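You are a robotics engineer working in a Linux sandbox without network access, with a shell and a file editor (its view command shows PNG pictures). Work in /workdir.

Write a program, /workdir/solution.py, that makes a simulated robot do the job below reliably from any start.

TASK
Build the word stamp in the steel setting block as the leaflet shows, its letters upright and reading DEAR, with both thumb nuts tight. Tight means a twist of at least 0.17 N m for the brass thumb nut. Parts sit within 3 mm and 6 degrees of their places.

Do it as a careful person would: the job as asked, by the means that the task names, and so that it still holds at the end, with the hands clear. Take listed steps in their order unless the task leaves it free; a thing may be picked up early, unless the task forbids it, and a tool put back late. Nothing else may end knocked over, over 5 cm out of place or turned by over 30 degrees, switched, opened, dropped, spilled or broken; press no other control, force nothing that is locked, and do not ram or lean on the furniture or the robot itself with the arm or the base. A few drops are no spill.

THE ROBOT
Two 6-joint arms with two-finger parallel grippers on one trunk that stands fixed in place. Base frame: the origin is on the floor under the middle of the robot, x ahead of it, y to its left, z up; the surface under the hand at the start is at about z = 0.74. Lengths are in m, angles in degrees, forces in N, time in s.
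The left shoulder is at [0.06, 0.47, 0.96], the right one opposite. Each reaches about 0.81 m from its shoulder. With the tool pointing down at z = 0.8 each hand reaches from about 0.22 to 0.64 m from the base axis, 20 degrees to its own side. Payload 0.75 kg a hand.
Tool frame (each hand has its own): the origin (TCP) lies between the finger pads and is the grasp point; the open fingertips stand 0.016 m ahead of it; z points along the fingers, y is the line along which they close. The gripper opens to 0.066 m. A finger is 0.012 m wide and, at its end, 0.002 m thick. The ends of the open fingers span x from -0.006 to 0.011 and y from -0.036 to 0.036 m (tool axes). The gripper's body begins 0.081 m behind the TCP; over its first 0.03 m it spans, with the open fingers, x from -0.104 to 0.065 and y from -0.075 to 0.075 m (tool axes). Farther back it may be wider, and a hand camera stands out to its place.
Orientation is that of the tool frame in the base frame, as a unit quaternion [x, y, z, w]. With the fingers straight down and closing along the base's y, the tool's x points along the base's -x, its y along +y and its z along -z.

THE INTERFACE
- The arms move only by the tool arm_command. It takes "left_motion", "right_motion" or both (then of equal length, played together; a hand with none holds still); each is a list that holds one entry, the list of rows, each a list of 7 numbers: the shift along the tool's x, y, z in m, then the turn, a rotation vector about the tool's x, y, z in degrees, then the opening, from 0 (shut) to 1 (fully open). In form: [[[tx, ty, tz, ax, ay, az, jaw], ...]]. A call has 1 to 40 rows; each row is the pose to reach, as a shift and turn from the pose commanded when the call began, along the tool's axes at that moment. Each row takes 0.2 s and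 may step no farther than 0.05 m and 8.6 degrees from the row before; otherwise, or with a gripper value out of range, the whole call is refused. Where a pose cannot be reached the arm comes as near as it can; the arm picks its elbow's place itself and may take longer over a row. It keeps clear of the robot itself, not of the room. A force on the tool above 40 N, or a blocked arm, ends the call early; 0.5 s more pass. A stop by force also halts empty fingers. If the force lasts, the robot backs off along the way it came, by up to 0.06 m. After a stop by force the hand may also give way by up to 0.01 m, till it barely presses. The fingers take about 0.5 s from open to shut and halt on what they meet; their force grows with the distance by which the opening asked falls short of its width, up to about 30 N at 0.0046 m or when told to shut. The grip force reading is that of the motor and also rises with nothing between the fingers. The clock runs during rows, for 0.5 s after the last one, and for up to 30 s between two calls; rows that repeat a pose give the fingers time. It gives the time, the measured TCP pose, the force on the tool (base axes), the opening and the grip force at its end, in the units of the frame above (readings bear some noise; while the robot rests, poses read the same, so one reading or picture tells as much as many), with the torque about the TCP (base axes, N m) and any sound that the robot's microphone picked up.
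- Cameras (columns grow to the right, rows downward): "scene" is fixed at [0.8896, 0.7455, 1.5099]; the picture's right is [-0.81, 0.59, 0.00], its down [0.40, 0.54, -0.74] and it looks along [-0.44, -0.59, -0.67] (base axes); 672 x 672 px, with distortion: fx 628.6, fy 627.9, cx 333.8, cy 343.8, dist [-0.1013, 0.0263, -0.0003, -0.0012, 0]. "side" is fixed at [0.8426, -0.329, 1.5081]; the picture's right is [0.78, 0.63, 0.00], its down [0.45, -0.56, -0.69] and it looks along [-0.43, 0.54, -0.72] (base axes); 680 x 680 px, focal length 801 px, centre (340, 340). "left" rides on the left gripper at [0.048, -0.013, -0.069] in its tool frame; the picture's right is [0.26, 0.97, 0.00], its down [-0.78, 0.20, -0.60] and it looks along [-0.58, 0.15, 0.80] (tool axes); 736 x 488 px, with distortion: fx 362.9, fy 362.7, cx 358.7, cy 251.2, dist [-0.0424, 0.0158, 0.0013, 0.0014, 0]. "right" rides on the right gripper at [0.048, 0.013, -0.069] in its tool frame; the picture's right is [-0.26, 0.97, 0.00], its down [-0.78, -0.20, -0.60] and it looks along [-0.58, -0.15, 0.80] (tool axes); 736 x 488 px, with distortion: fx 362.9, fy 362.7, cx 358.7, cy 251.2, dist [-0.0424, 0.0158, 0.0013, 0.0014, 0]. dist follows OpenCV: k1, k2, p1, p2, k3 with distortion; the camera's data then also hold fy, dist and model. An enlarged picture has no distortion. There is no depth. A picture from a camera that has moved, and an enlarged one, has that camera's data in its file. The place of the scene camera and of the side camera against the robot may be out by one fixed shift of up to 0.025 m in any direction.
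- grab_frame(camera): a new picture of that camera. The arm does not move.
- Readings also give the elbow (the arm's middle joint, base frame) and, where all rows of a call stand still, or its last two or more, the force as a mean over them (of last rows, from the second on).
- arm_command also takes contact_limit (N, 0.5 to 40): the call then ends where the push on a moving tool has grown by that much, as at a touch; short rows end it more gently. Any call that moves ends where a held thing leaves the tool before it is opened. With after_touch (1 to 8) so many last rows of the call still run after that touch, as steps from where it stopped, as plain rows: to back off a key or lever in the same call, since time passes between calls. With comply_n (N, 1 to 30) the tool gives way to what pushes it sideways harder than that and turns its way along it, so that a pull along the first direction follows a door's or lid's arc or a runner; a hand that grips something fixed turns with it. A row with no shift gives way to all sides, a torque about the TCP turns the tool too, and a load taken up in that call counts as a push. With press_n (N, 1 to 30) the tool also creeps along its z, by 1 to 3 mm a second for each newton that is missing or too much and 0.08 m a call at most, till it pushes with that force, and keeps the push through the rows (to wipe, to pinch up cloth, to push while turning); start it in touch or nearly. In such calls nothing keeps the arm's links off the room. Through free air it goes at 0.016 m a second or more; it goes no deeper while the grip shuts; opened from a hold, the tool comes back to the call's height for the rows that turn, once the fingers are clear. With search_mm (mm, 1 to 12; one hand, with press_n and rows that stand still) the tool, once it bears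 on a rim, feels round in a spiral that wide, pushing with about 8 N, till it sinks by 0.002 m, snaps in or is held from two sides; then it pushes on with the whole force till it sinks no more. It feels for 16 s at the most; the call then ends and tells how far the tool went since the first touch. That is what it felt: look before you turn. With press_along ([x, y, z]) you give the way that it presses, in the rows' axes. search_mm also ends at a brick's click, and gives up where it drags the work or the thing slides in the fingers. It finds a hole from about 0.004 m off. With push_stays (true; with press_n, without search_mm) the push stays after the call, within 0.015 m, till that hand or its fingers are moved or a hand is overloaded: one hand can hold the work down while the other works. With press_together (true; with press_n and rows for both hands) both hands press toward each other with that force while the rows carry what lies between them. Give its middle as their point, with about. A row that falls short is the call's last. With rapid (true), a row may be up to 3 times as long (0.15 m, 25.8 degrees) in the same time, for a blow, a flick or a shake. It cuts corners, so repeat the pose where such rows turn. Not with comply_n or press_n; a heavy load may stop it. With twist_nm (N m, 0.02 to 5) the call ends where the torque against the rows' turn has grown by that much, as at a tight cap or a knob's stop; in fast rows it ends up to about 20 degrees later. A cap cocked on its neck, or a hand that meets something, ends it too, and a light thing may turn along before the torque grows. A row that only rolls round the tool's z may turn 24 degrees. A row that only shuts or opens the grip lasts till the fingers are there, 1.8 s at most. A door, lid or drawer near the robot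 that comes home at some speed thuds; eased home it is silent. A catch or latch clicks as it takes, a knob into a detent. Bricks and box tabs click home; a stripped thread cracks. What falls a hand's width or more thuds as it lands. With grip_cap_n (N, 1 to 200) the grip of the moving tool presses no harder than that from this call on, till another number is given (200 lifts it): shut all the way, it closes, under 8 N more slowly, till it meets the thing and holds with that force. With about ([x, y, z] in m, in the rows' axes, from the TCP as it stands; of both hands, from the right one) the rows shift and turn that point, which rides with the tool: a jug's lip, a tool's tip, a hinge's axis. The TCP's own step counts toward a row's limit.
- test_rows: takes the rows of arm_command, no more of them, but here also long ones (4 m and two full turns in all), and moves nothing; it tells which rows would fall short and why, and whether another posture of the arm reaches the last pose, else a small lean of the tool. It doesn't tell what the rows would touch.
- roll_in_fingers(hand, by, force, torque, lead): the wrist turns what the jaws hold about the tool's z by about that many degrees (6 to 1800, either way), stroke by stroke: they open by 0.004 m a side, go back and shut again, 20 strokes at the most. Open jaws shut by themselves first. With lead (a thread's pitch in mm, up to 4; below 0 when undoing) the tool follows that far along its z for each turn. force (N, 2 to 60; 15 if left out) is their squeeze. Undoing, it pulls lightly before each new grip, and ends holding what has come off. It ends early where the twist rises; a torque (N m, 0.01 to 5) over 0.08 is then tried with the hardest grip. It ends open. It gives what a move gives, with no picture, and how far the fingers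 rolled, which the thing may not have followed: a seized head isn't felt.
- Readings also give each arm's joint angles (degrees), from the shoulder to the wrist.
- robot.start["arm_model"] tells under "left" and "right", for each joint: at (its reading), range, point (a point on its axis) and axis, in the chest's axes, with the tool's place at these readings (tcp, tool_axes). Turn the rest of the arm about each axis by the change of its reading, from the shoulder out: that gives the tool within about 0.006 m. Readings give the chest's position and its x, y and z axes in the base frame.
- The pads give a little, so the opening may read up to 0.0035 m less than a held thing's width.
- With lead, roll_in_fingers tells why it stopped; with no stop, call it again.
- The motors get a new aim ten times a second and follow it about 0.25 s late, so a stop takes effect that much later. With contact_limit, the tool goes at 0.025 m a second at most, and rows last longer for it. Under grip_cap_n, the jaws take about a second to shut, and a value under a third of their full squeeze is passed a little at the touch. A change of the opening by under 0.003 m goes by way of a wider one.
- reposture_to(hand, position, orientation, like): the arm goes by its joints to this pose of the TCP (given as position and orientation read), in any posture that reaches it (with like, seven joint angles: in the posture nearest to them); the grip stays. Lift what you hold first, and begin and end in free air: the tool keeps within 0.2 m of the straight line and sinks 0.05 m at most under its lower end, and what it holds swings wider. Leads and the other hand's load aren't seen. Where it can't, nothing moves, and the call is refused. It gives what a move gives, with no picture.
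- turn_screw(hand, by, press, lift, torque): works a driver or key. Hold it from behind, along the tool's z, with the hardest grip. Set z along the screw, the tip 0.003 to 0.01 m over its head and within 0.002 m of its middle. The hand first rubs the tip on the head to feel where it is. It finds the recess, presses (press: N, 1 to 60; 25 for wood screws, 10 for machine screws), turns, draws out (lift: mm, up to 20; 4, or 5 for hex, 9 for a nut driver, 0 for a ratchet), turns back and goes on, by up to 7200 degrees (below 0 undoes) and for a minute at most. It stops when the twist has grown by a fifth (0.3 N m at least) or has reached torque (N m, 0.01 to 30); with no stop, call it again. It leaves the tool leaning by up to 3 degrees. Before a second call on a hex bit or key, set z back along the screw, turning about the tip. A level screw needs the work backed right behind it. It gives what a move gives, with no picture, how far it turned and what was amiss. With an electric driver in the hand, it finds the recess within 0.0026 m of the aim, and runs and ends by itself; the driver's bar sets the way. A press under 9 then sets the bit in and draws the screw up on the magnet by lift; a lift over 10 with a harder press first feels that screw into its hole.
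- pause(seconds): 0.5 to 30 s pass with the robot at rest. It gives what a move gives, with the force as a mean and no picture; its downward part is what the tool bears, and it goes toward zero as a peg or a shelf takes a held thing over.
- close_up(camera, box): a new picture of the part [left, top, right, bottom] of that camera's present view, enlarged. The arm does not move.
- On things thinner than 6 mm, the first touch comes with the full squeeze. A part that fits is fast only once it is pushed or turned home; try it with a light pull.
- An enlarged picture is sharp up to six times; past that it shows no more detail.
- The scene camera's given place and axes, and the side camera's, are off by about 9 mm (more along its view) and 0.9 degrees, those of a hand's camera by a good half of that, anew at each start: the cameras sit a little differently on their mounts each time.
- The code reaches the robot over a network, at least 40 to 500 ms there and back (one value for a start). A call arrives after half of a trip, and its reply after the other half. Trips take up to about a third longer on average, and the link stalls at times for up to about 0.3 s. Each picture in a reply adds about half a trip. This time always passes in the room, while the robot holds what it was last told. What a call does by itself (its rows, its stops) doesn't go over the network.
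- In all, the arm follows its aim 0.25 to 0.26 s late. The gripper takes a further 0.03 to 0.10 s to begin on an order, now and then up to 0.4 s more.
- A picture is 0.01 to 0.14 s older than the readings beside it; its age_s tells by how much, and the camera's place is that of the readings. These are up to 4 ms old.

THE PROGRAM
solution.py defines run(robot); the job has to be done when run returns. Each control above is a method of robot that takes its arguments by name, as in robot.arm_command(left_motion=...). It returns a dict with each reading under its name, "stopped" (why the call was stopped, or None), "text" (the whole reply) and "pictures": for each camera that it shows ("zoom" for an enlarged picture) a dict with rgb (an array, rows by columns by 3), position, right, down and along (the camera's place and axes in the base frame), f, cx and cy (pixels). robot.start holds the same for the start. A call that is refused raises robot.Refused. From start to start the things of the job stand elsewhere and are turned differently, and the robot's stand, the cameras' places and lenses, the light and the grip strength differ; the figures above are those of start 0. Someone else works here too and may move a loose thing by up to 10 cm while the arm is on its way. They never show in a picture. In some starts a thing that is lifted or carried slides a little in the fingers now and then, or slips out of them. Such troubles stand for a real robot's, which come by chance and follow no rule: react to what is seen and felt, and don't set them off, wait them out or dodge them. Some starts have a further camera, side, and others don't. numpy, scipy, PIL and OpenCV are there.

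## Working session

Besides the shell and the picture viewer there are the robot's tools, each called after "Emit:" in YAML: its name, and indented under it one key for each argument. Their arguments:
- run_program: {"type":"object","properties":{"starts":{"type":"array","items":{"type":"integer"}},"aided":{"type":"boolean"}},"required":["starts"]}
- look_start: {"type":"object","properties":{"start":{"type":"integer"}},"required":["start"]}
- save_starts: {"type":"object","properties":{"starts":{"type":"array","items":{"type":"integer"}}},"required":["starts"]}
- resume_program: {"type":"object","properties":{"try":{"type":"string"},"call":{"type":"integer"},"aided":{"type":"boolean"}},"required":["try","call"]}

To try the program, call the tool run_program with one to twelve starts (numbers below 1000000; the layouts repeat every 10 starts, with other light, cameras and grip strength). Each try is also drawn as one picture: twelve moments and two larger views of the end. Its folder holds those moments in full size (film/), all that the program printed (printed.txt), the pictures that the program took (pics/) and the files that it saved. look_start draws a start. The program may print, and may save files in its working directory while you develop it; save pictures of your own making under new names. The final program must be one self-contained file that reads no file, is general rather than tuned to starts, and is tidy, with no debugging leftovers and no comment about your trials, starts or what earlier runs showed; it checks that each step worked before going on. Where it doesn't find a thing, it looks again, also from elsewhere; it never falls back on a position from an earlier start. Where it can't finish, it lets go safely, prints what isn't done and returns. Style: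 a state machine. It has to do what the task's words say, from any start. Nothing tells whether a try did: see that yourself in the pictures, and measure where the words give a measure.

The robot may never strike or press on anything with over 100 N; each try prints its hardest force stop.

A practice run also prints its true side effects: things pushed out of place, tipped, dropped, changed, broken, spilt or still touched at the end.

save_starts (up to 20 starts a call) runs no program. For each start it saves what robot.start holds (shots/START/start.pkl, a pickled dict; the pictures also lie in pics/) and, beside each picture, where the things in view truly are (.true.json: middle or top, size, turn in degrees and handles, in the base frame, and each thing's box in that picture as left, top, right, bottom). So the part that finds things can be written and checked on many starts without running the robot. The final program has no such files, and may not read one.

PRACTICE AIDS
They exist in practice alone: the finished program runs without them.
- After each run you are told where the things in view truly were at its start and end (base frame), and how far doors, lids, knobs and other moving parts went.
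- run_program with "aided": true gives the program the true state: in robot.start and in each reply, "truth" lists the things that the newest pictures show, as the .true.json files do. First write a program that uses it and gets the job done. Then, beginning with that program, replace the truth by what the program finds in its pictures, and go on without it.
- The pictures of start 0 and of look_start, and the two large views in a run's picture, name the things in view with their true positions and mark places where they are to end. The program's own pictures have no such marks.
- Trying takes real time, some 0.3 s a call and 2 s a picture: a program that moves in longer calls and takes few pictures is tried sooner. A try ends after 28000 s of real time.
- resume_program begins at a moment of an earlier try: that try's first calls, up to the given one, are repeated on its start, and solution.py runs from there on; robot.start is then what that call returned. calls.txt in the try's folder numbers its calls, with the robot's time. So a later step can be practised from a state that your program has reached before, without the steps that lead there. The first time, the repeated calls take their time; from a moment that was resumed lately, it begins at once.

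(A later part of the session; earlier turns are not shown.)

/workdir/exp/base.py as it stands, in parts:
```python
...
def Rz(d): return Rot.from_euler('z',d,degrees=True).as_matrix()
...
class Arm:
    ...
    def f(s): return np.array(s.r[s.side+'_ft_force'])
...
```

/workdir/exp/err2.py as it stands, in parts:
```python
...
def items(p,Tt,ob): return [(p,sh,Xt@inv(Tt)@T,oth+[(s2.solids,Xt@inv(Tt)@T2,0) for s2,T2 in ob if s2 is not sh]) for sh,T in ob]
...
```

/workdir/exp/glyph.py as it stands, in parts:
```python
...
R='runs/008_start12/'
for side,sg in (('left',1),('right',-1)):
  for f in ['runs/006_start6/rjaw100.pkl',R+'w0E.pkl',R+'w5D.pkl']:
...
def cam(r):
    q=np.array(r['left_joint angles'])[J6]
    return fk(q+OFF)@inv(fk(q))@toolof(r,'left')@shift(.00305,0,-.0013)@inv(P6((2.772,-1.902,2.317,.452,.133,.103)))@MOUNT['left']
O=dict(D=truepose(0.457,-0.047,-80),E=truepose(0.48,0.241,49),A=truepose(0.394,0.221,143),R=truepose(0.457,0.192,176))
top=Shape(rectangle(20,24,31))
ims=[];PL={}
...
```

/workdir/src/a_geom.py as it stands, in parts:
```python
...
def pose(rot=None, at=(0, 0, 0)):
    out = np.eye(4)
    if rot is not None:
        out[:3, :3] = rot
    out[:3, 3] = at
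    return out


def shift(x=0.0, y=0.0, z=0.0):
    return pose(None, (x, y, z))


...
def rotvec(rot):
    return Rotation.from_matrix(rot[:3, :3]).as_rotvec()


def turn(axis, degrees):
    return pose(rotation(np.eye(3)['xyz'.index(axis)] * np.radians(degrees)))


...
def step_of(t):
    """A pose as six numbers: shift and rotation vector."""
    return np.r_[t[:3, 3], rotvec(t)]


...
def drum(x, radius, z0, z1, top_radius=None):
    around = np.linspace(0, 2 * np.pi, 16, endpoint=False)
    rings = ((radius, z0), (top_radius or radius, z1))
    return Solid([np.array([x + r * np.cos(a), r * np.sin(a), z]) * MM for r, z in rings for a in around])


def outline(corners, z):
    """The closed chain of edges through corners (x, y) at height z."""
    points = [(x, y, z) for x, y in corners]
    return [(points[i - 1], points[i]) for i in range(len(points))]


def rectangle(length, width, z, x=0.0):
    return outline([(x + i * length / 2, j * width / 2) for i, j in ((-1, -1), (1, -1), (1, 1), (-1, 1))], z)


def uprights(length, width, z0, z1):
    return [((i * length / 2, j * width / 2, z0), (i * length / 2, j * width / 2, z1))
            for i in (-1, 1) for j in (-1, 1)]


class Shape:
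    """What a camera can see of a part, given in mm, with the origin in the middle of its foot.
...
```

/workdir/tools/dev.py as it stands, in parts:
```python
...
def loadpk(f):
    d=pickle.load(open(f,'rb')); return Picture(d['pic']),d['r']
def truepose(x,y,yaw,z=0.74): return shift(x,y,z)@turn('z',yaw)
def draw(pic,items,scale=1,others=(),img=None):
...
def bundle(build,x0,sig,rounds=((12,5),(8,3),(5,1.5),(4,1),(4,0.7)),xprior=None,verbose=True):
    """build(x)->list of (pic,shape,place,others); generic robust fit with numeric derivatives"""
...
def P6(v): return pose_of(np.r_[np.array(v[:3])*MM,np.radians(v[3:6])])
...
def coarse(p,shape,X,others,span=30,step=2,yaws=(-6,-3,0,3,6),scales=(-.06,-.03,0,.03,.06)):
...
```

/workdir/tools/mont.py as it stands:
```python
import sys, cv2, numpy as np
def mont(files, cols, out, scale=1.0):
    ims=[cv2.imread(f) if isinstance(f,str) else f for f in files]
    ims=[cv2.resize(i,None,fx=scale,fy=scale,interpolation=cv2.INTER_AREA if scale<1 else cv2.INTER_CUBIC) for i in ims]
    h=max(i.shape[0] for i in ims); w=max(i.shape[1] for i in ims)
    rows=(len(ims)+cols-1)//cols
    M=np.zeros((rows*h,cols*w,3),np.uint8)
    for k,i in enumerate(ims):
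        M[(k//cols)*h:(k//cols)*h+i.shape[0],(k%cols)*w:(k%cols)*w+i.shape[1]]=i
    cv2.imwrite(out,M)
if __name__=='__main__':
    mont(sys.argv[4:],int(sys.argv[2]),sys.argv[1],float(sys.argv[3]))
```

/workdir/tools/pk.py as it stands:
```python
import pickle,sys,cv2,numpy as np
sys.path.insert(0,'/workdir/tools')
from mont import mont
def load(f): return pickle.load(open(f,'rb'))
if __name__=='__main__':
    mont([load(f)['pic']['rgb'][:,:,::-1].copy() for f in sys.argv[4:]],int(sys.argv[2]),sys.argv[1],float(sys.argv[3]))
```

View /workdir/view/a.png

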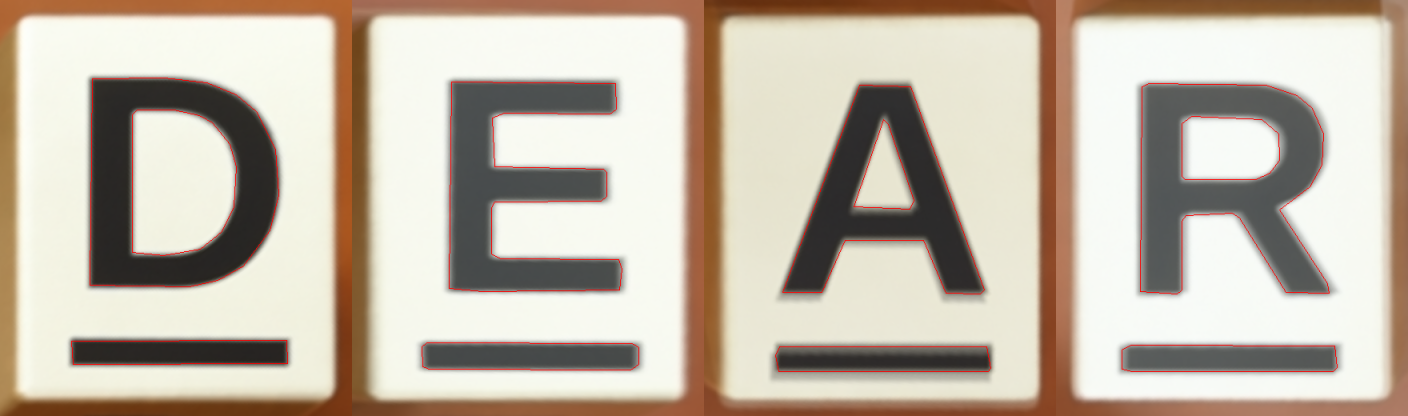

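View /workdir/view/b.png

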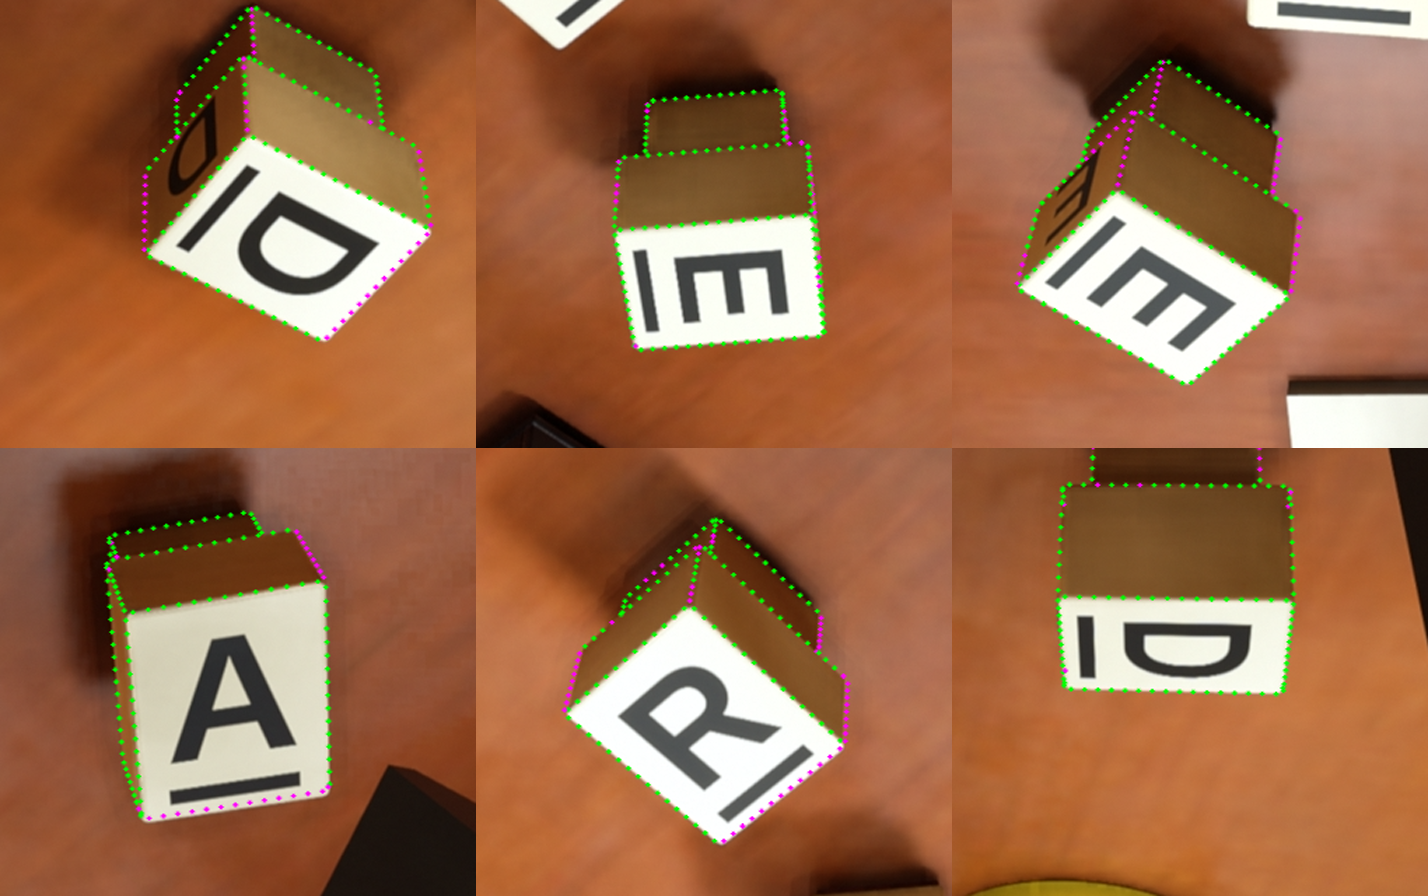

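```bash
cd /workdir; cat > exp/glyph2.py <<'E'
src=open('/workdir/exp/glyph.py').read()
exec(src[:src.index('for side,sg')]); exec(src[src.index('OFF='):src.index('top=Shape')])
G=dict(D=[[(-5.4,8),(-5.4,-5),(0.7,-5),(2.5,-4.6),(4.1,-3.7),(5.8,-1.5),(6.3,.8),(6.1,3.6),(4.9,5.9),(3.7,7),(1.8,7.7),(-.7,8)],[(-2.7,6),(-.2,6),(2.2,5.2),(3.3,3.9),(3.7,1.5),(3.3,-.8),(1.4,-2.7),(-.8,-3),(-2.7,-3)]],
E=[[(-5,8),(-5,-5),(5.8,-5),(5.8,-3),(-2.3,-3),(-2.3,.6),(4.8,.6),(4.8,2.6),(-2.3,2.6),(-2.3,6),(5.4,6),(5.4,8)]],
A=[[(-1.6,8),(-6.4,-5),(-3.7,-5),(-2.5,-1.7),(2.5,-1.7),(3.7,-5),(6.4,-5),(1.6,8)],[(0,6),(1.9,.3),(-1.9,.3)]],
R=[[(-5.6,8),(-5.6,-5),(-2.9,-5),(-2.9,-.1),(.4,-.1),(3.5,-5),(6.4,-5),(3,.4),(5,1.6),(5.8,3),(5.8,4.9),(5.1,6.5),(4.1,7.3),(2.1,8)],[(-2.9,5.9),(2,5.8),(3,4.8),(3,3.2),(1.8,2.1),(-2.9,2.1)]])
def letter(d,c):
    zh,sw,sl,z0,w,l,W,L,by,bh,bw=d[:11]; k='DEAR'.index(c); gx,gy=d[11+2*k:13+2*k]
    E=rectangle(w,l,31)+rectangle(W,L,zh)+uprights(W,L,zh,30)+uprights(sw,sl,z0,zh)+rectangle(sw,sl,z0)+outline([(-bw,by-bh),(bw,by-bh),(bw,by+bh),(-bw,by+bh)],31)
    for g in G[c]: E+=outline(np.array(g)+(gx,gy),31)
    return Shape(E,solids=[box(-10,10,-12,12,17,30.8),box(-8,8,-9,9,0,17)])
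d0=np.r_[17,16,18,2.5,19.7,23.7,20,24,-9.2,.78,6.7,np.zeros(8)]
PL={}
for n in ['w3D','w4D','w5D','w0E','w1E','w2E','w0A','w2A','w1A','w0R','w2R','w1R']:
    p,r=loadpk(R+n+'.pkl'); X=inv(cam(r))@O[n[2]]
    PL[n]=(p,coarse(p,letter(d0,n[2]),X,[],span=6,step=.4,yaws=(0,),scales=(0,)))
N=list(PL); k=len(d0)
b=lambda x:[(PL[n][0],letter(x[:k],n[2]),PL[n][1]@P6(x[k+6*i:k+6+6*i]),[]) for i,n in enumerate(N)]
x,sd=bundle(b,np.r_[d0,np.zeros(6*len(N))],[.5]*6+[.01,.01]+[.5]*11+[1,1,1,.3,.3,1]*len(N),rounds=((8,4),(6,2),(4,1),(4,.7))); print(x[:k]); print(x[k:].reshape(-1,6))
it=b(x); ims=[draw(it[k][0],[it[k][1:3]])[100:420,200:540] for k in (0,2,3,6,9,11)]
# nut
def nut(d):
    r,hr,ro,zb,zt=d
    return Shape(rings=[(0,14,r),(0,14,hr),(0,zb,ro)],rods=[(0,ro,zb+1,13)],solids=[drum(0,11.8,3,13.8)])
n0=[12.3,3.35,12.5,2.5,14]
PN=[]
for n in ['w3n','w4n','w5n']:
    p,r=loadpk(R+n+'.pkl'); X=inv(cam(r))@truepose(.394,-.058,0); PN.append((p,coarse(p,nut(n0),X,[],span=6,step=.4,yaws=(0,),scales=(0,))))
b=lambda x:[(p,nut(x[:5]),X@P6(x[5+6*i:11+6*i]),[]) for i,(p,X) in enumerate(PN)]
x,sd=bundle(b,np.r_[n0,np.zeros(18)],[1,1,1,2,.1]+[1,1,.7,.3,.3,.1]*3,rounds=((8,4),(6,2),(4,1),(4,.7))); print(x[:5],x[5:].reshape(-1,6))
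ims+=[draw(p,[(s,T)])[100:420,200:540] for p,s,T,o in b(x)]
mont(ims,3,'view/b.png',1.3)
E
python exp/glyph2.py;  R=runs/008_start12; python tools/pk.py view/a.png 3 0.7 $R/w6h.pkl $R/w7h.pkl $R/w6_f.pkl $R/leaf0.pkl $R/leaf1.pkl $R/leaf2.pkl
```

```text
n 2102 inl 0.81 rms 0.29
[16.94  15.935 17.699  2.317 19.589 24.047 19.987 24.003 -9.334  0.786  6.713  0.135  0.062  0.12  -0.186  0.142 -0.294 -0.071 -0.279]
[[ 0.301  0.341 -0.602  0.004 -0.302  0.568]
 [ 0.678  0.588 -1.389 -0.054 -0.226  0.454]
 [ 1.365  0.057 -0.63  -0.148 -0.815  0.631]
 [ 0.379  0.018 -0.56   0.232 -0.296  0.616]
 [ 0.25  -0.059 -0.424 -0.267 -0.213  0.251]
 [ 0.104 -0.086 -0.383 -0.241 -0.041  0.76 ]
 [ 0.141  0.164 -0.286  0.031 -0.507  0.33 ]
 [-0.139  0.12   0.096  0.28  -0.179  0.255]
 [-0.132  0.218  0.295  0.018 -0.456  0.325]
 [ 0.087  0.018 -0.13  -0.102  0.122  0.453]
 [-0.188  0.22  -0.288 -0.002  0.468  0.384]
 [ 0.132  0.375  0.358 -0.234  0.205  0.032]]
n 292 inl 0.8 rms 0.22
[11.95   3.347 12.51   1.615 14.   ] [[ 0.106  0.051  0.19  -0.026  0.028 -0.   ]
 [ 0.22  -0.338 -0.405 -0.068  0.081  0.   ]
 [ 0.166  0.309  0.21  -0.189  0.031 -0.   ]]
```

View /workdir/view/b.png

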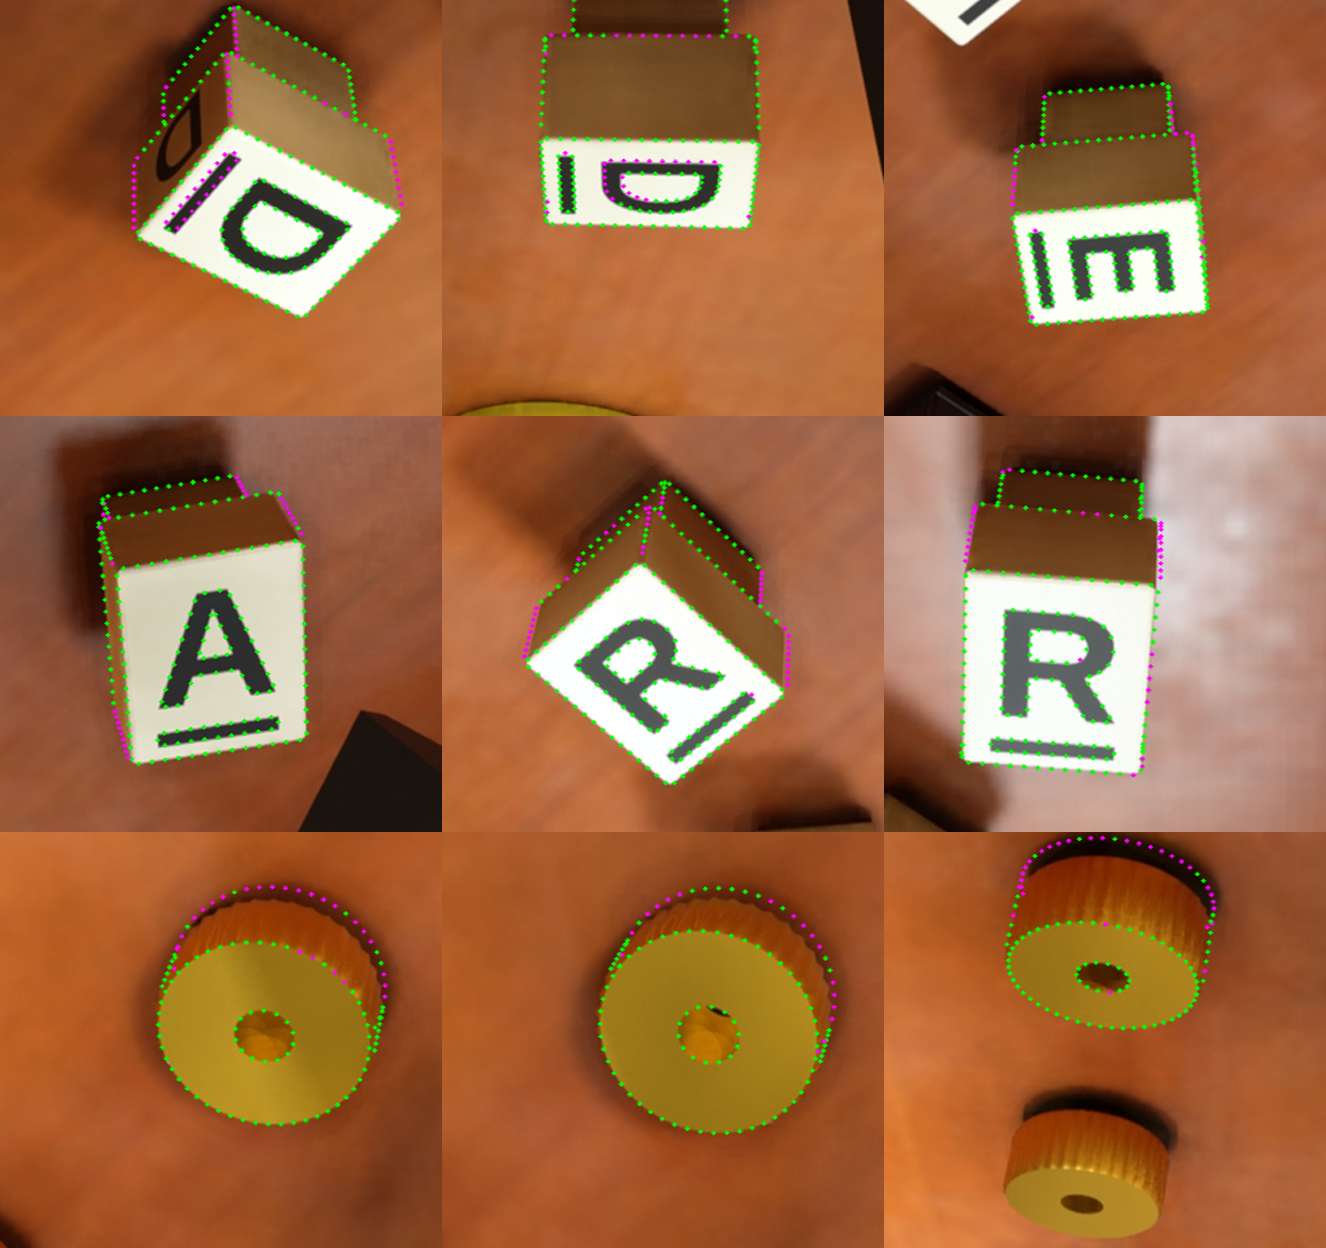

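View /workdir/view/a.png

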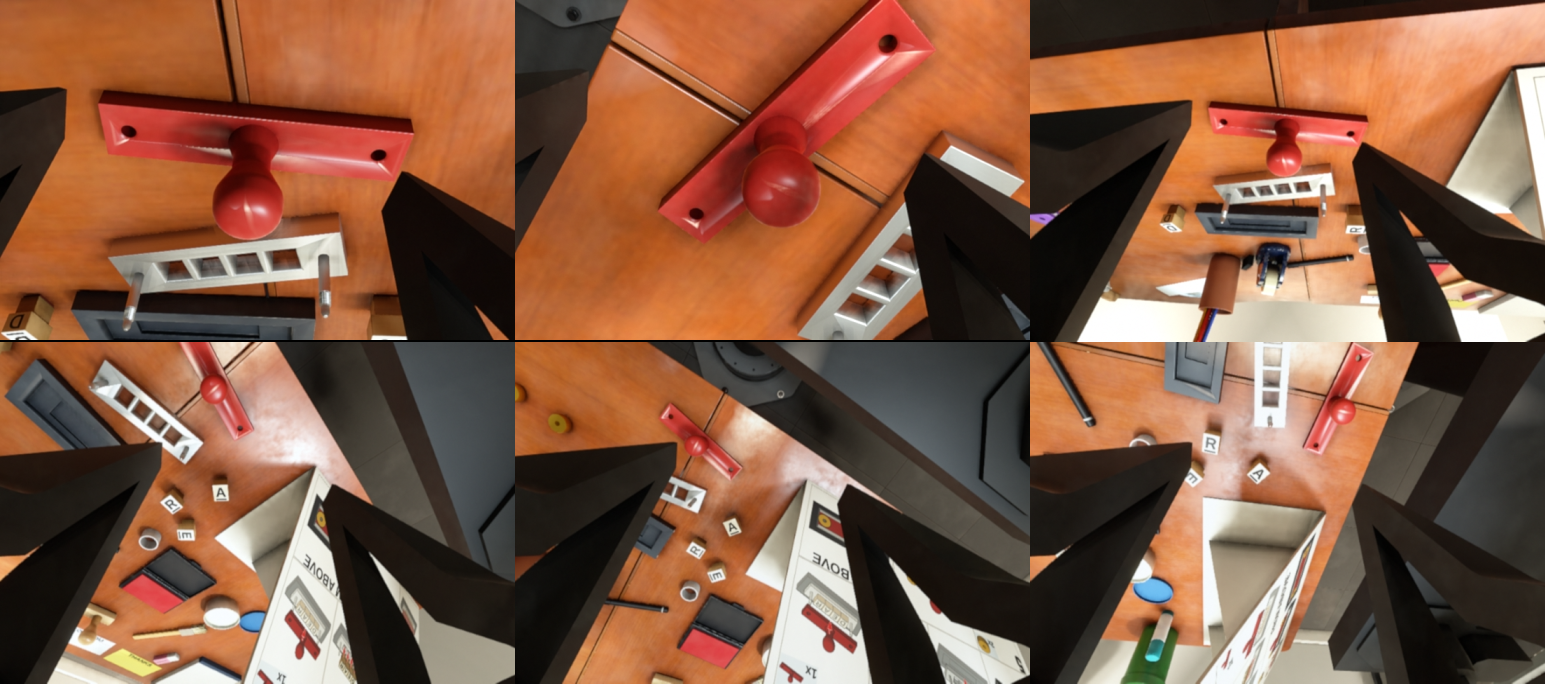

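```bash
cd /workdir
python - <<'E'
import pickle
for s in range(0,20,1):
    d=pickle.load(open(f'/workdir/shots/{s}/start.pkl','rb')); print(s,d['chest position'],d['chest axes'][0],d['left_position'],d['right_position'],[round(v,2) for v in d['pictures']['scene']['position']])
print(d.keys()); print({k:v for k,v in d['pictures']['left'].items() if k!='rgb'})
E
cat > src/c_kin.py <<'E'


# ---------------------------------------------------------------- kinematics

SIDES = {'left': 1, 'right': -1}
UPPER_ARM, FOREARM, HAND = (0.05967, 0.3), 0.3, 0.1997
STRETCH = np.hypot(*UPPER_ARM) + FOREARM
LIMITS = np.array([(-175, 175), (-104, 70), (2, 178), (-175, 175), (-105, 126), (-175, 175)], float)


def shoulder_of(sign):
    return np.array([0.06, 0.47 * sign, 0.96])


def links(sign, q):
    """The frames of shoulder, elbow, wrist and tool at joint angles q."""
    shoulder = pose(None, shoulder_of(sign)) @ turn('z', -sign * q[0]) @ turn('y', q[1])
    elbow = shoulder @ shift(UPPER_ARM[0], 0, UPPER_ARM[1]) @ turn('y', q[2] - 90)
    wrist = elbow @ shift(FOREARM) @ turn('x', -sign * q[3]) @ turn('y', q[4])
    return shoulder, elbow, wrist, wrist @ shift(HAND) @ turn('x', -sign * q[5]) @ turn('y', 90)


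def tool_at(sign, q):
    return links(sign, q)[3]


def joints_for(sign, tool):
    """The joint angles for a tool pose with the elbow up; a wrist out of reach is drawn in."""
    to_wrist = tool[:3, 3] - HAND * tool[:3, 2] - shoulder_of(sign)
    upper, bend = np.hypot(*UPPER_ARM), np.arctan2(*UPPER_ARM)
    far = min(np.linalg.norm(to_wrist), STRETCH)
    at_shoulder = np.arccos(np.clip((upper ** 2 + far ** 2 - FOREARM ** 2) / (2 * upper * far), -1, 1))
    at_elbow = np.arccos(np.clip((far ** 2 - upper ** 2 - FOREARM ** 2) / (2 * upper * FOREARM), -1, 1))
    q = np.degrees([-sign * np.arctan2(to_wrist[1], to_wrist[0]),
                    np.arctan2(np.hypot(*to_wrist[:2]), to_wrist[2]) - at_shoulder - bend, at_elbow + bend])
    m = inv(turn('z', -sign * q[0]) @ turn('y', q[1] + q[2] - 90)) @ tool @ turn('y', -90)
    return np.r_[q, np.degrees([-sign * np.arctan2(m[1, 0], -m[2, 0]), np.arccos(np.clip(m[0, 0], -1, 1)),
                                -sign * np.arctan2(m[0, 1], m[0, 2])])]


def jacobian(sign, q):
    """The tool's shift (m) and turn (rad), in base axes, for one radian of each joint."""
    shoulder, elbow, wrist, tool = links(sign, q)
    axes = np.array([-sign * UP, shoulder[:3, 1], elbow[:3, 1], -sign * elbow[:3, 0], wrist[:3, 1], -sign * wrist[:3, 0]])
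    points = np.array([f[:3, 3] for f in (shoulder, shoulder, elbow, elbow, wrist, wrist)])
    return np.vstack([np.cross(axes, tool[:3, 3] - points).T, axes.T])


def hanging(at, yaw):
    """The tool pointing down at this place; at yaw 0 its camera looks along the base's x."""
    return pose(None, at) @ turn('z', yaw) @ turn('y', 180)
E
python - <<'E'
exec(open('/workdir/tools/dev.py').read())
rng=np.random.default_rng(0)
for sg in (1,-1):
    for k in range(3):
        q=np.array([40,20,60,10,80,50.])+rng.normal(0,20,6); T=tool_at(sg,q)
        Jn=np.stack([np.r_[(tool_at(sg,q+d)-T)[:3,3],rotvec(tool_at(sg,q+d)@inv(T))]/np.radians(1e-4) for d in np.eye(6)*1e-4],1)
        print(np.abs(joints_for(sg,T)-q).max(),np.abs(Jn-jacobian(sg,q)).max())
E
```

```text
0 [-0.0001, -0.0, 0.96] [1.0, 0.0004, 0.0] [0.4078, 0.3309, 1.0447] [0.2863, -0.0286, 1.0217] [np.float64(0.89), np.float64(0.75), np.float64(1.51)]
1 [-0.0001, -0.0001, 0.96] [1.0, 0.0004, 0.0] [0.3966, 0.3639, 1.0293] [0.2871, -0.006, 0.951] [np.float64(1.1), np.float64(-0.42), np.float64(1.73)]
2 [-0.0001, -0.0, 0.96] [1.0, 0.0, 0.0] [0.353, 0.2229, 1.0426] [0.2822, -0.0611, 1.0798] [np.float64(0.96), np.float64(-0.27), np.float64(1.41)]
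3 [-0.0, 0.0002, 0.96] [1.0, 0.0, 0.0] [0.3665, 0.1989, 1.031] [0.3417, -0.087, 1.0151] [np.float64(0.94), np.float64(0.73), np.float64(1.5)]
4 [-0.0, -0.0, 0.9602] [1.0, 0.0, 0.0] [0.3266, 0.1339, 1.0423] [0.2666, -0.1099, 1.0716] [np.float64(0.99), np.float64(0.9), np.float64(1.86)]
5 [0.0, -0.0002, 0.9598] [1.0, 0.0004, 0.0] [0.3578, 0.2152, 1.0209] [0.28, -0.0639, 0.9508] [np.float64(1.02), np.float64(0.74), np.float64(1.44)]
6 [0.0, -0.0, 0.9599] [1.0, 0.0004, 0.0] [0.3227, 0.1432, 1.0322] [0.3396, -0.0957, 1.0096] [np.float64(0.81), np.float64(-0.1), np.float64(1.52)]
7 [0.0, 0.0002, 0.9601] [1.0, 0.0, 0.0] [0.357, 0.2175, 1.0431] [0.3399, -0.0912, 0.9771] [np.float64(0.92), np.float64(-0.36), np.float64(1.36)]
8 [-0.0002, -0.0001, 0.96] [1.0, 0.0, 0.0] [0.3662, 0.3699, 1.0075] [0.2865, 0.029, 0.9494] [np.float64(0.81), np.float64(0.72), np.float64(1.61)]
9 [0.0001, 0.0002, 0.9601] [1.0, 0.0, 0.0] [0.3425, 0.2379, 1.0145] [0.3495, -0.0477, 1.0343] [np.float64(0.93), np.float64(-0.17), np.float64(1.48)]
10 [-0.0001, -0.0001, 0.9601] [1.0, 0.0004, 0.0] [0.4239, 0.3695, 1.0708] [0.348, -0.0495, 0.9847] [np.float64(1.11), np.float64(0.96), np.float64(1.7)]
11 [0.0001, 0.0001, 0.96] [1.0, 0.0, 0.0] [0.4024, 0.3364, 1.0148] [0.2878, -0.0176, 1.0603] [np.float64(0.86), np.float64(0.73), np.float64(1.57)]
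12 [-0.0001, -0.0, 0.9599] [1.0, 0.0004, 0.0] [0.3162, 0.1572, 1.0354] [0.3408, -0.0904, 1.0283] [np.float64(0.95), np.float64(-0.26), np.float64(1.44)]
13 [0.0, -0.0001, 0.9601] [1.0, 0.0004, 0.0] [0.3239, 0.1399, 1.0317] [0.3342, -0.1129, 0.9982] [np.float64(0.95), np.float64(-0.26), np.float64(1.48)]
14 [0.0002, -0.0, 0.96] [1.0, 0.0, 0.0] [0.2693, 0.1045, 1.0749] [0.2743, -0.0887, 1.0624] [np.float64(1.21), np.float64(-0.67), np.float64(2.11)]
15 [0.0, -0.0, 0.96] [1.0, 0.0004, 0.0] [0.3584, 0.2141, 1.0144] [0.3486, -0.0461, 0.9771] [np.float64(0.97), np.float64(1.1), np.float64(1.7)]
16 [0.0001, 0.0001, 0.96] [1.0, 0.0004, 0.0] [0.3036, 0.1809, 1.0744] [0.3427, -0.0826, 0.9911] [np.float64(-0.4), np.float64(-0.57), np.float64(1.51)]
17 [0.0001, 0.0001, 0.96] [1.0, 0.0, 0.0] [0.3583, 0.2154, 1.0289] [0.3199, -0.1489, 1.0563] [np.float64(0.88), np.float64(0.66), np.float64(1.58)]
18 [0.0, -0.0001, 0.9599] [1.0, 0.0, 0.0] [0.2796, 0.3531, 1.0642] [0.2889, 0.007, 1.0484] [np.float64(1.03), np.float64(1.02), np.float64(1.75)]
19 [-0.0, -0.0001, 0.9601] [1.0, 0.0004, 0.0] [0.3433, 0.3374, 1.015] [0.3504, -0.0411, 1.0255] [np.float64(0.9), np.float64(0.96), np.float64(1.37)]
dict_keys(['stopped', 'text', 'clock', 'left_position', 'left_orientation', 'left_ft_force', 'left_wrist_torque', 'left_gripper_width', 'left_gripper_force', 'left_joint angles', 'left_elbow', 'right_position', 'right_orientation', 'right_ft_force', 'right_wrist_torque', 'right_gripper_width', 'right_gripper_force', 'right_joint angles', 'right_elbow', 'chest position', 'chest axes', 'pictures', 'arm_model'])
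{'position': array([0.2958, 0.3253, 1.084 ]), 'right': array([-0.2553,  0.9668,  0.0085]), 'down': array([0.7847, 0.2021, 0.586 ]), 'along': array([ 0.5649,  0.1563, -0.8103]), 'f': 362.9, 'cx': 358.7, 'cy': 251.2, 'fy': 362.7, 'dist': array([-0.0424,  0.0158,  0.0013,  0.0014,  0.    ]), 'model': 'radial', 'age_s': 0.044}
1.4210854715202004e-14 3.322588887494371e-07
5.684341886080802e-14 4.992476708570726e-07
2.6290081223123707e-13 4.7110009054884827e-07
6.394884621840902e-14 4.521376534838417e-07
4.973799150320701e-14 4.2703273878119674e-07
4.973799150320701e-14 4.104615801414635e-07
```

```bash
cd /workdir; cat > tools/build.py <<'E'
"""build.py [last_letter] [extra files...] : concatenates src parts (up to last_letter) and extras into solution.py"""
import sys,glob,os
last=sys.argv[1] if len(sys.argv)>1 else 'z'
text=''.join(open(f).read() for f in sorted(glob.glob('/workdir/src/[a-z]_*.py')) if os.path.basename(f)[0]<=last)
for f in sys.argv[2:]: text+='\n\n'+open(f).read()
compile(text,'solution.py','exec'); open('/workdir/solution.py','w').write(text); print(len(text.splitlines()),'lines')
E
cat > exp/m1.py <<'E'
import pickle
def run(robot):
    log=[]; rng=np.random.default_rng(1)
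    def tool(r,s): return pose(Rotation.from_quat(r[s+'_orientation']).as_matrix(),r[s+'_position'])
    def repost(s,T): return robot.reposture_to(hand=s,position=T[:3,3].tolist(),orientation=Rotation.from_matrix(T[:3,:3]).as_quat().tolist())
    repost('right',hanging((.28,-.3,1.05),0))
    S=dict(aim=hanging((.36,.12,.95),0)); r=repost('left',S['aim'])
    def rec(tag,r):
        log.append(dict(tag=tag,aim=S['aim'],T=tool(r,'left'),f=r['left_ft_force'],t=r['left_wrist_torque'],clock=r['clock'],stop=r['stopped'],text=r['text'])); S['r']=r
    rec('start',r)
    def move(tag,T,ease,jaw=0.0,n=None,**kw):
        d=step_of(inv(S['aim'])@T); n=n or int(max(1,np.ceil(np.linalg.norm(d[:3])/.025),np.ceil(np.degrees(np.linalg.norm(d[3:]))/6)))
        s=list(np.arange(1,n+1)/n)
        if ease: s=s[:-1]+[1-k/n for k in (.5,.2,.06,0)]
        s+=[1,1]
        rows=[[*(d[:3]*k),*np.degrees(d[3:]*k),jaw] for k in s]
        r=robot.arm_command(left_motion=[[[float(v) for v in w] for w in rows]],**kw); S['aim']=T; rec(tag,r); return r
    for k in range(16):
        T=hanging((rng.uniform(.28,.48),rng.uniform(0.05,.2),rng.uniform(.87,.95)),rng.uniform(-90,70))
        move('big%d'%(k%2),T,k%2)
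        if k%4==0: rec('pause',robot.pause(seconds=3))
        q=joints_for(1,T); d=rng.choice([-1,1],6)
        step=np.array([.4,2.2,.9,.7,.7,.7])*d
        q=q+step; move('rev',tool_at(1,q),k%2)
        for j in range(5):
            q=q+d*[.05,.05,.1,.2,.4][j]; move('small',tool_at(1,q),0)
    P=np.array([.30,.27,0.])
    move('go',hanging((.36,.14,.93),-90),1); move('go',hanging((.375,.185,.9),-90),1); move('go',hanging((.375,.185,.81),-90),1)
    move('touch',hanging((.375,.185,.75),-90),0,contact_limit=6)
    move('still',S['aim'],0); 
    move('up',shift(0,0,.01)@S['aim'],0); move('up',shift(0,0,.02)@S['aim'],0); move('up',shift(0,0,.02)@S['aim'],0)
    S['aim']=hanging((.375,.185,.82),-90); rec('repost',repost('left',S['aim']))
    for k in range(16): move('push',shift(0,0,-.02 if k<2 else -.003)@S['aim'],0)
    move('press',S['aim'],0,n=8,press_n=8)
    move('still',S['aim'],0)
    move('up',shift(0,0,.06)@S['aim'],0)
    pickle.dump(log,open('log.pkl','wb'))
E
python tools/build.py c exp/m1.py
```

```text
354 lines
```

Emit:
run_program:
  starts: [13]

```text
start 13: the program ran to its end; ended at 235 s after 146 calls; force stops 1, the hardest at 43 N; side effects: none; picture: runs/009_start13/film.png
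truly, at the start (base frame, m): steel setting block middle [0.485, 0.053, 0.748], turned -107.0 degrees; letter frame middle [0.391, 0.09, 0.765], turned -86.0 degrees; letter block middle [0.406, -0.097, 0.756], turned 71.0 degrees; letter block middle [0.438, 0.228, 0.756], turned -71.0 degrees; letter block middle [0.301, 0.188, 0.756], turned -160.0 degrees; letter block middle [0.491, 0.183, 0.756], turned 107.0 degrees; red stamp handle middle [0.309, 0.091, 0.768], turned 79.0 degrees; brass thumb nut middle [0.356, -0.07, 0.747], turned 106.0 degrees; brass thumb nut middle [0.351, -0.132, 0.747], turned 167.0 degrees; white end cap middle [0.315, -0.215, 0.75], turned 90.0 degrees; teal cipher disc middle [0.39, -0.205, 0.746], turned 12.0 degrees; yellow cipher disc middle [0.47, -0.205, 0.746], turned 137.0 degrees; steel knurled nut middle [0.312, -0.29, 0.747], turned 90.0 degrees; red cipher disc middle [0.39, -0.285, 0.746], turned -176.0 degrees; purple cipher disc middle [0.47, -0.285, 0.746], turned -82.0 degrees; pencil middle [0.621, -0.039, 0.827], turned 91.0 degrees
truly, at the end (base frame, m): steel setting block middle [0.485, 0.053, 0.748], turned -107.0 degrees; letter frame middle [0.391, 0.09, 0.765], turned -86.0 degrees; letter block middle [0.406, -0.097, 0.756], turned 71.0 degrees; letter block middle [0.438, 0.228, 0.756], turned -71.0 degrees; letter block middle [0.301, 0.188, 0.756], turned -160.0 degrees; letter block middle [0.491, 0.183, 0.756], turned 107.0 degrees; red stamp handle middle [0.309, 0.091, 0.768], turned 79.0 degrees; brass thumb nut middle [0.356, -0.07, 0.747], turned 106.0 degrees; brass thumb nut middle [0.351, -0.132, 0.747], turned 167.0 degrees; used-up tape core middle [0.545, 0.22, 0.749], turned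 90.0 degrees; ink pad lid middle [0.571, 0.31, 0.743], turned to 178.0 degrees (shut 0.0, open 178.0); black pen middle [0.632, 0.146, 0.745], turned 22.0 degrees; tape spool middle [0.617, 0.062, 0.784], turned 160.0 degrees; tape roll middle [0.621, 0.06, 0.783], turned 160.0 degrees; tape dispenser middle [0.618, 0.062, 0.768], turned 160.0 degrees; steel knurled nut middle [0.312, -0.29, 0.747], turned 90.0 degrees
truly, parts that move: ink pad lid turns from 0 (shut) to 178 (open) degrees: 178 at the start, 178 to 178 on the way, 178 at the end
```

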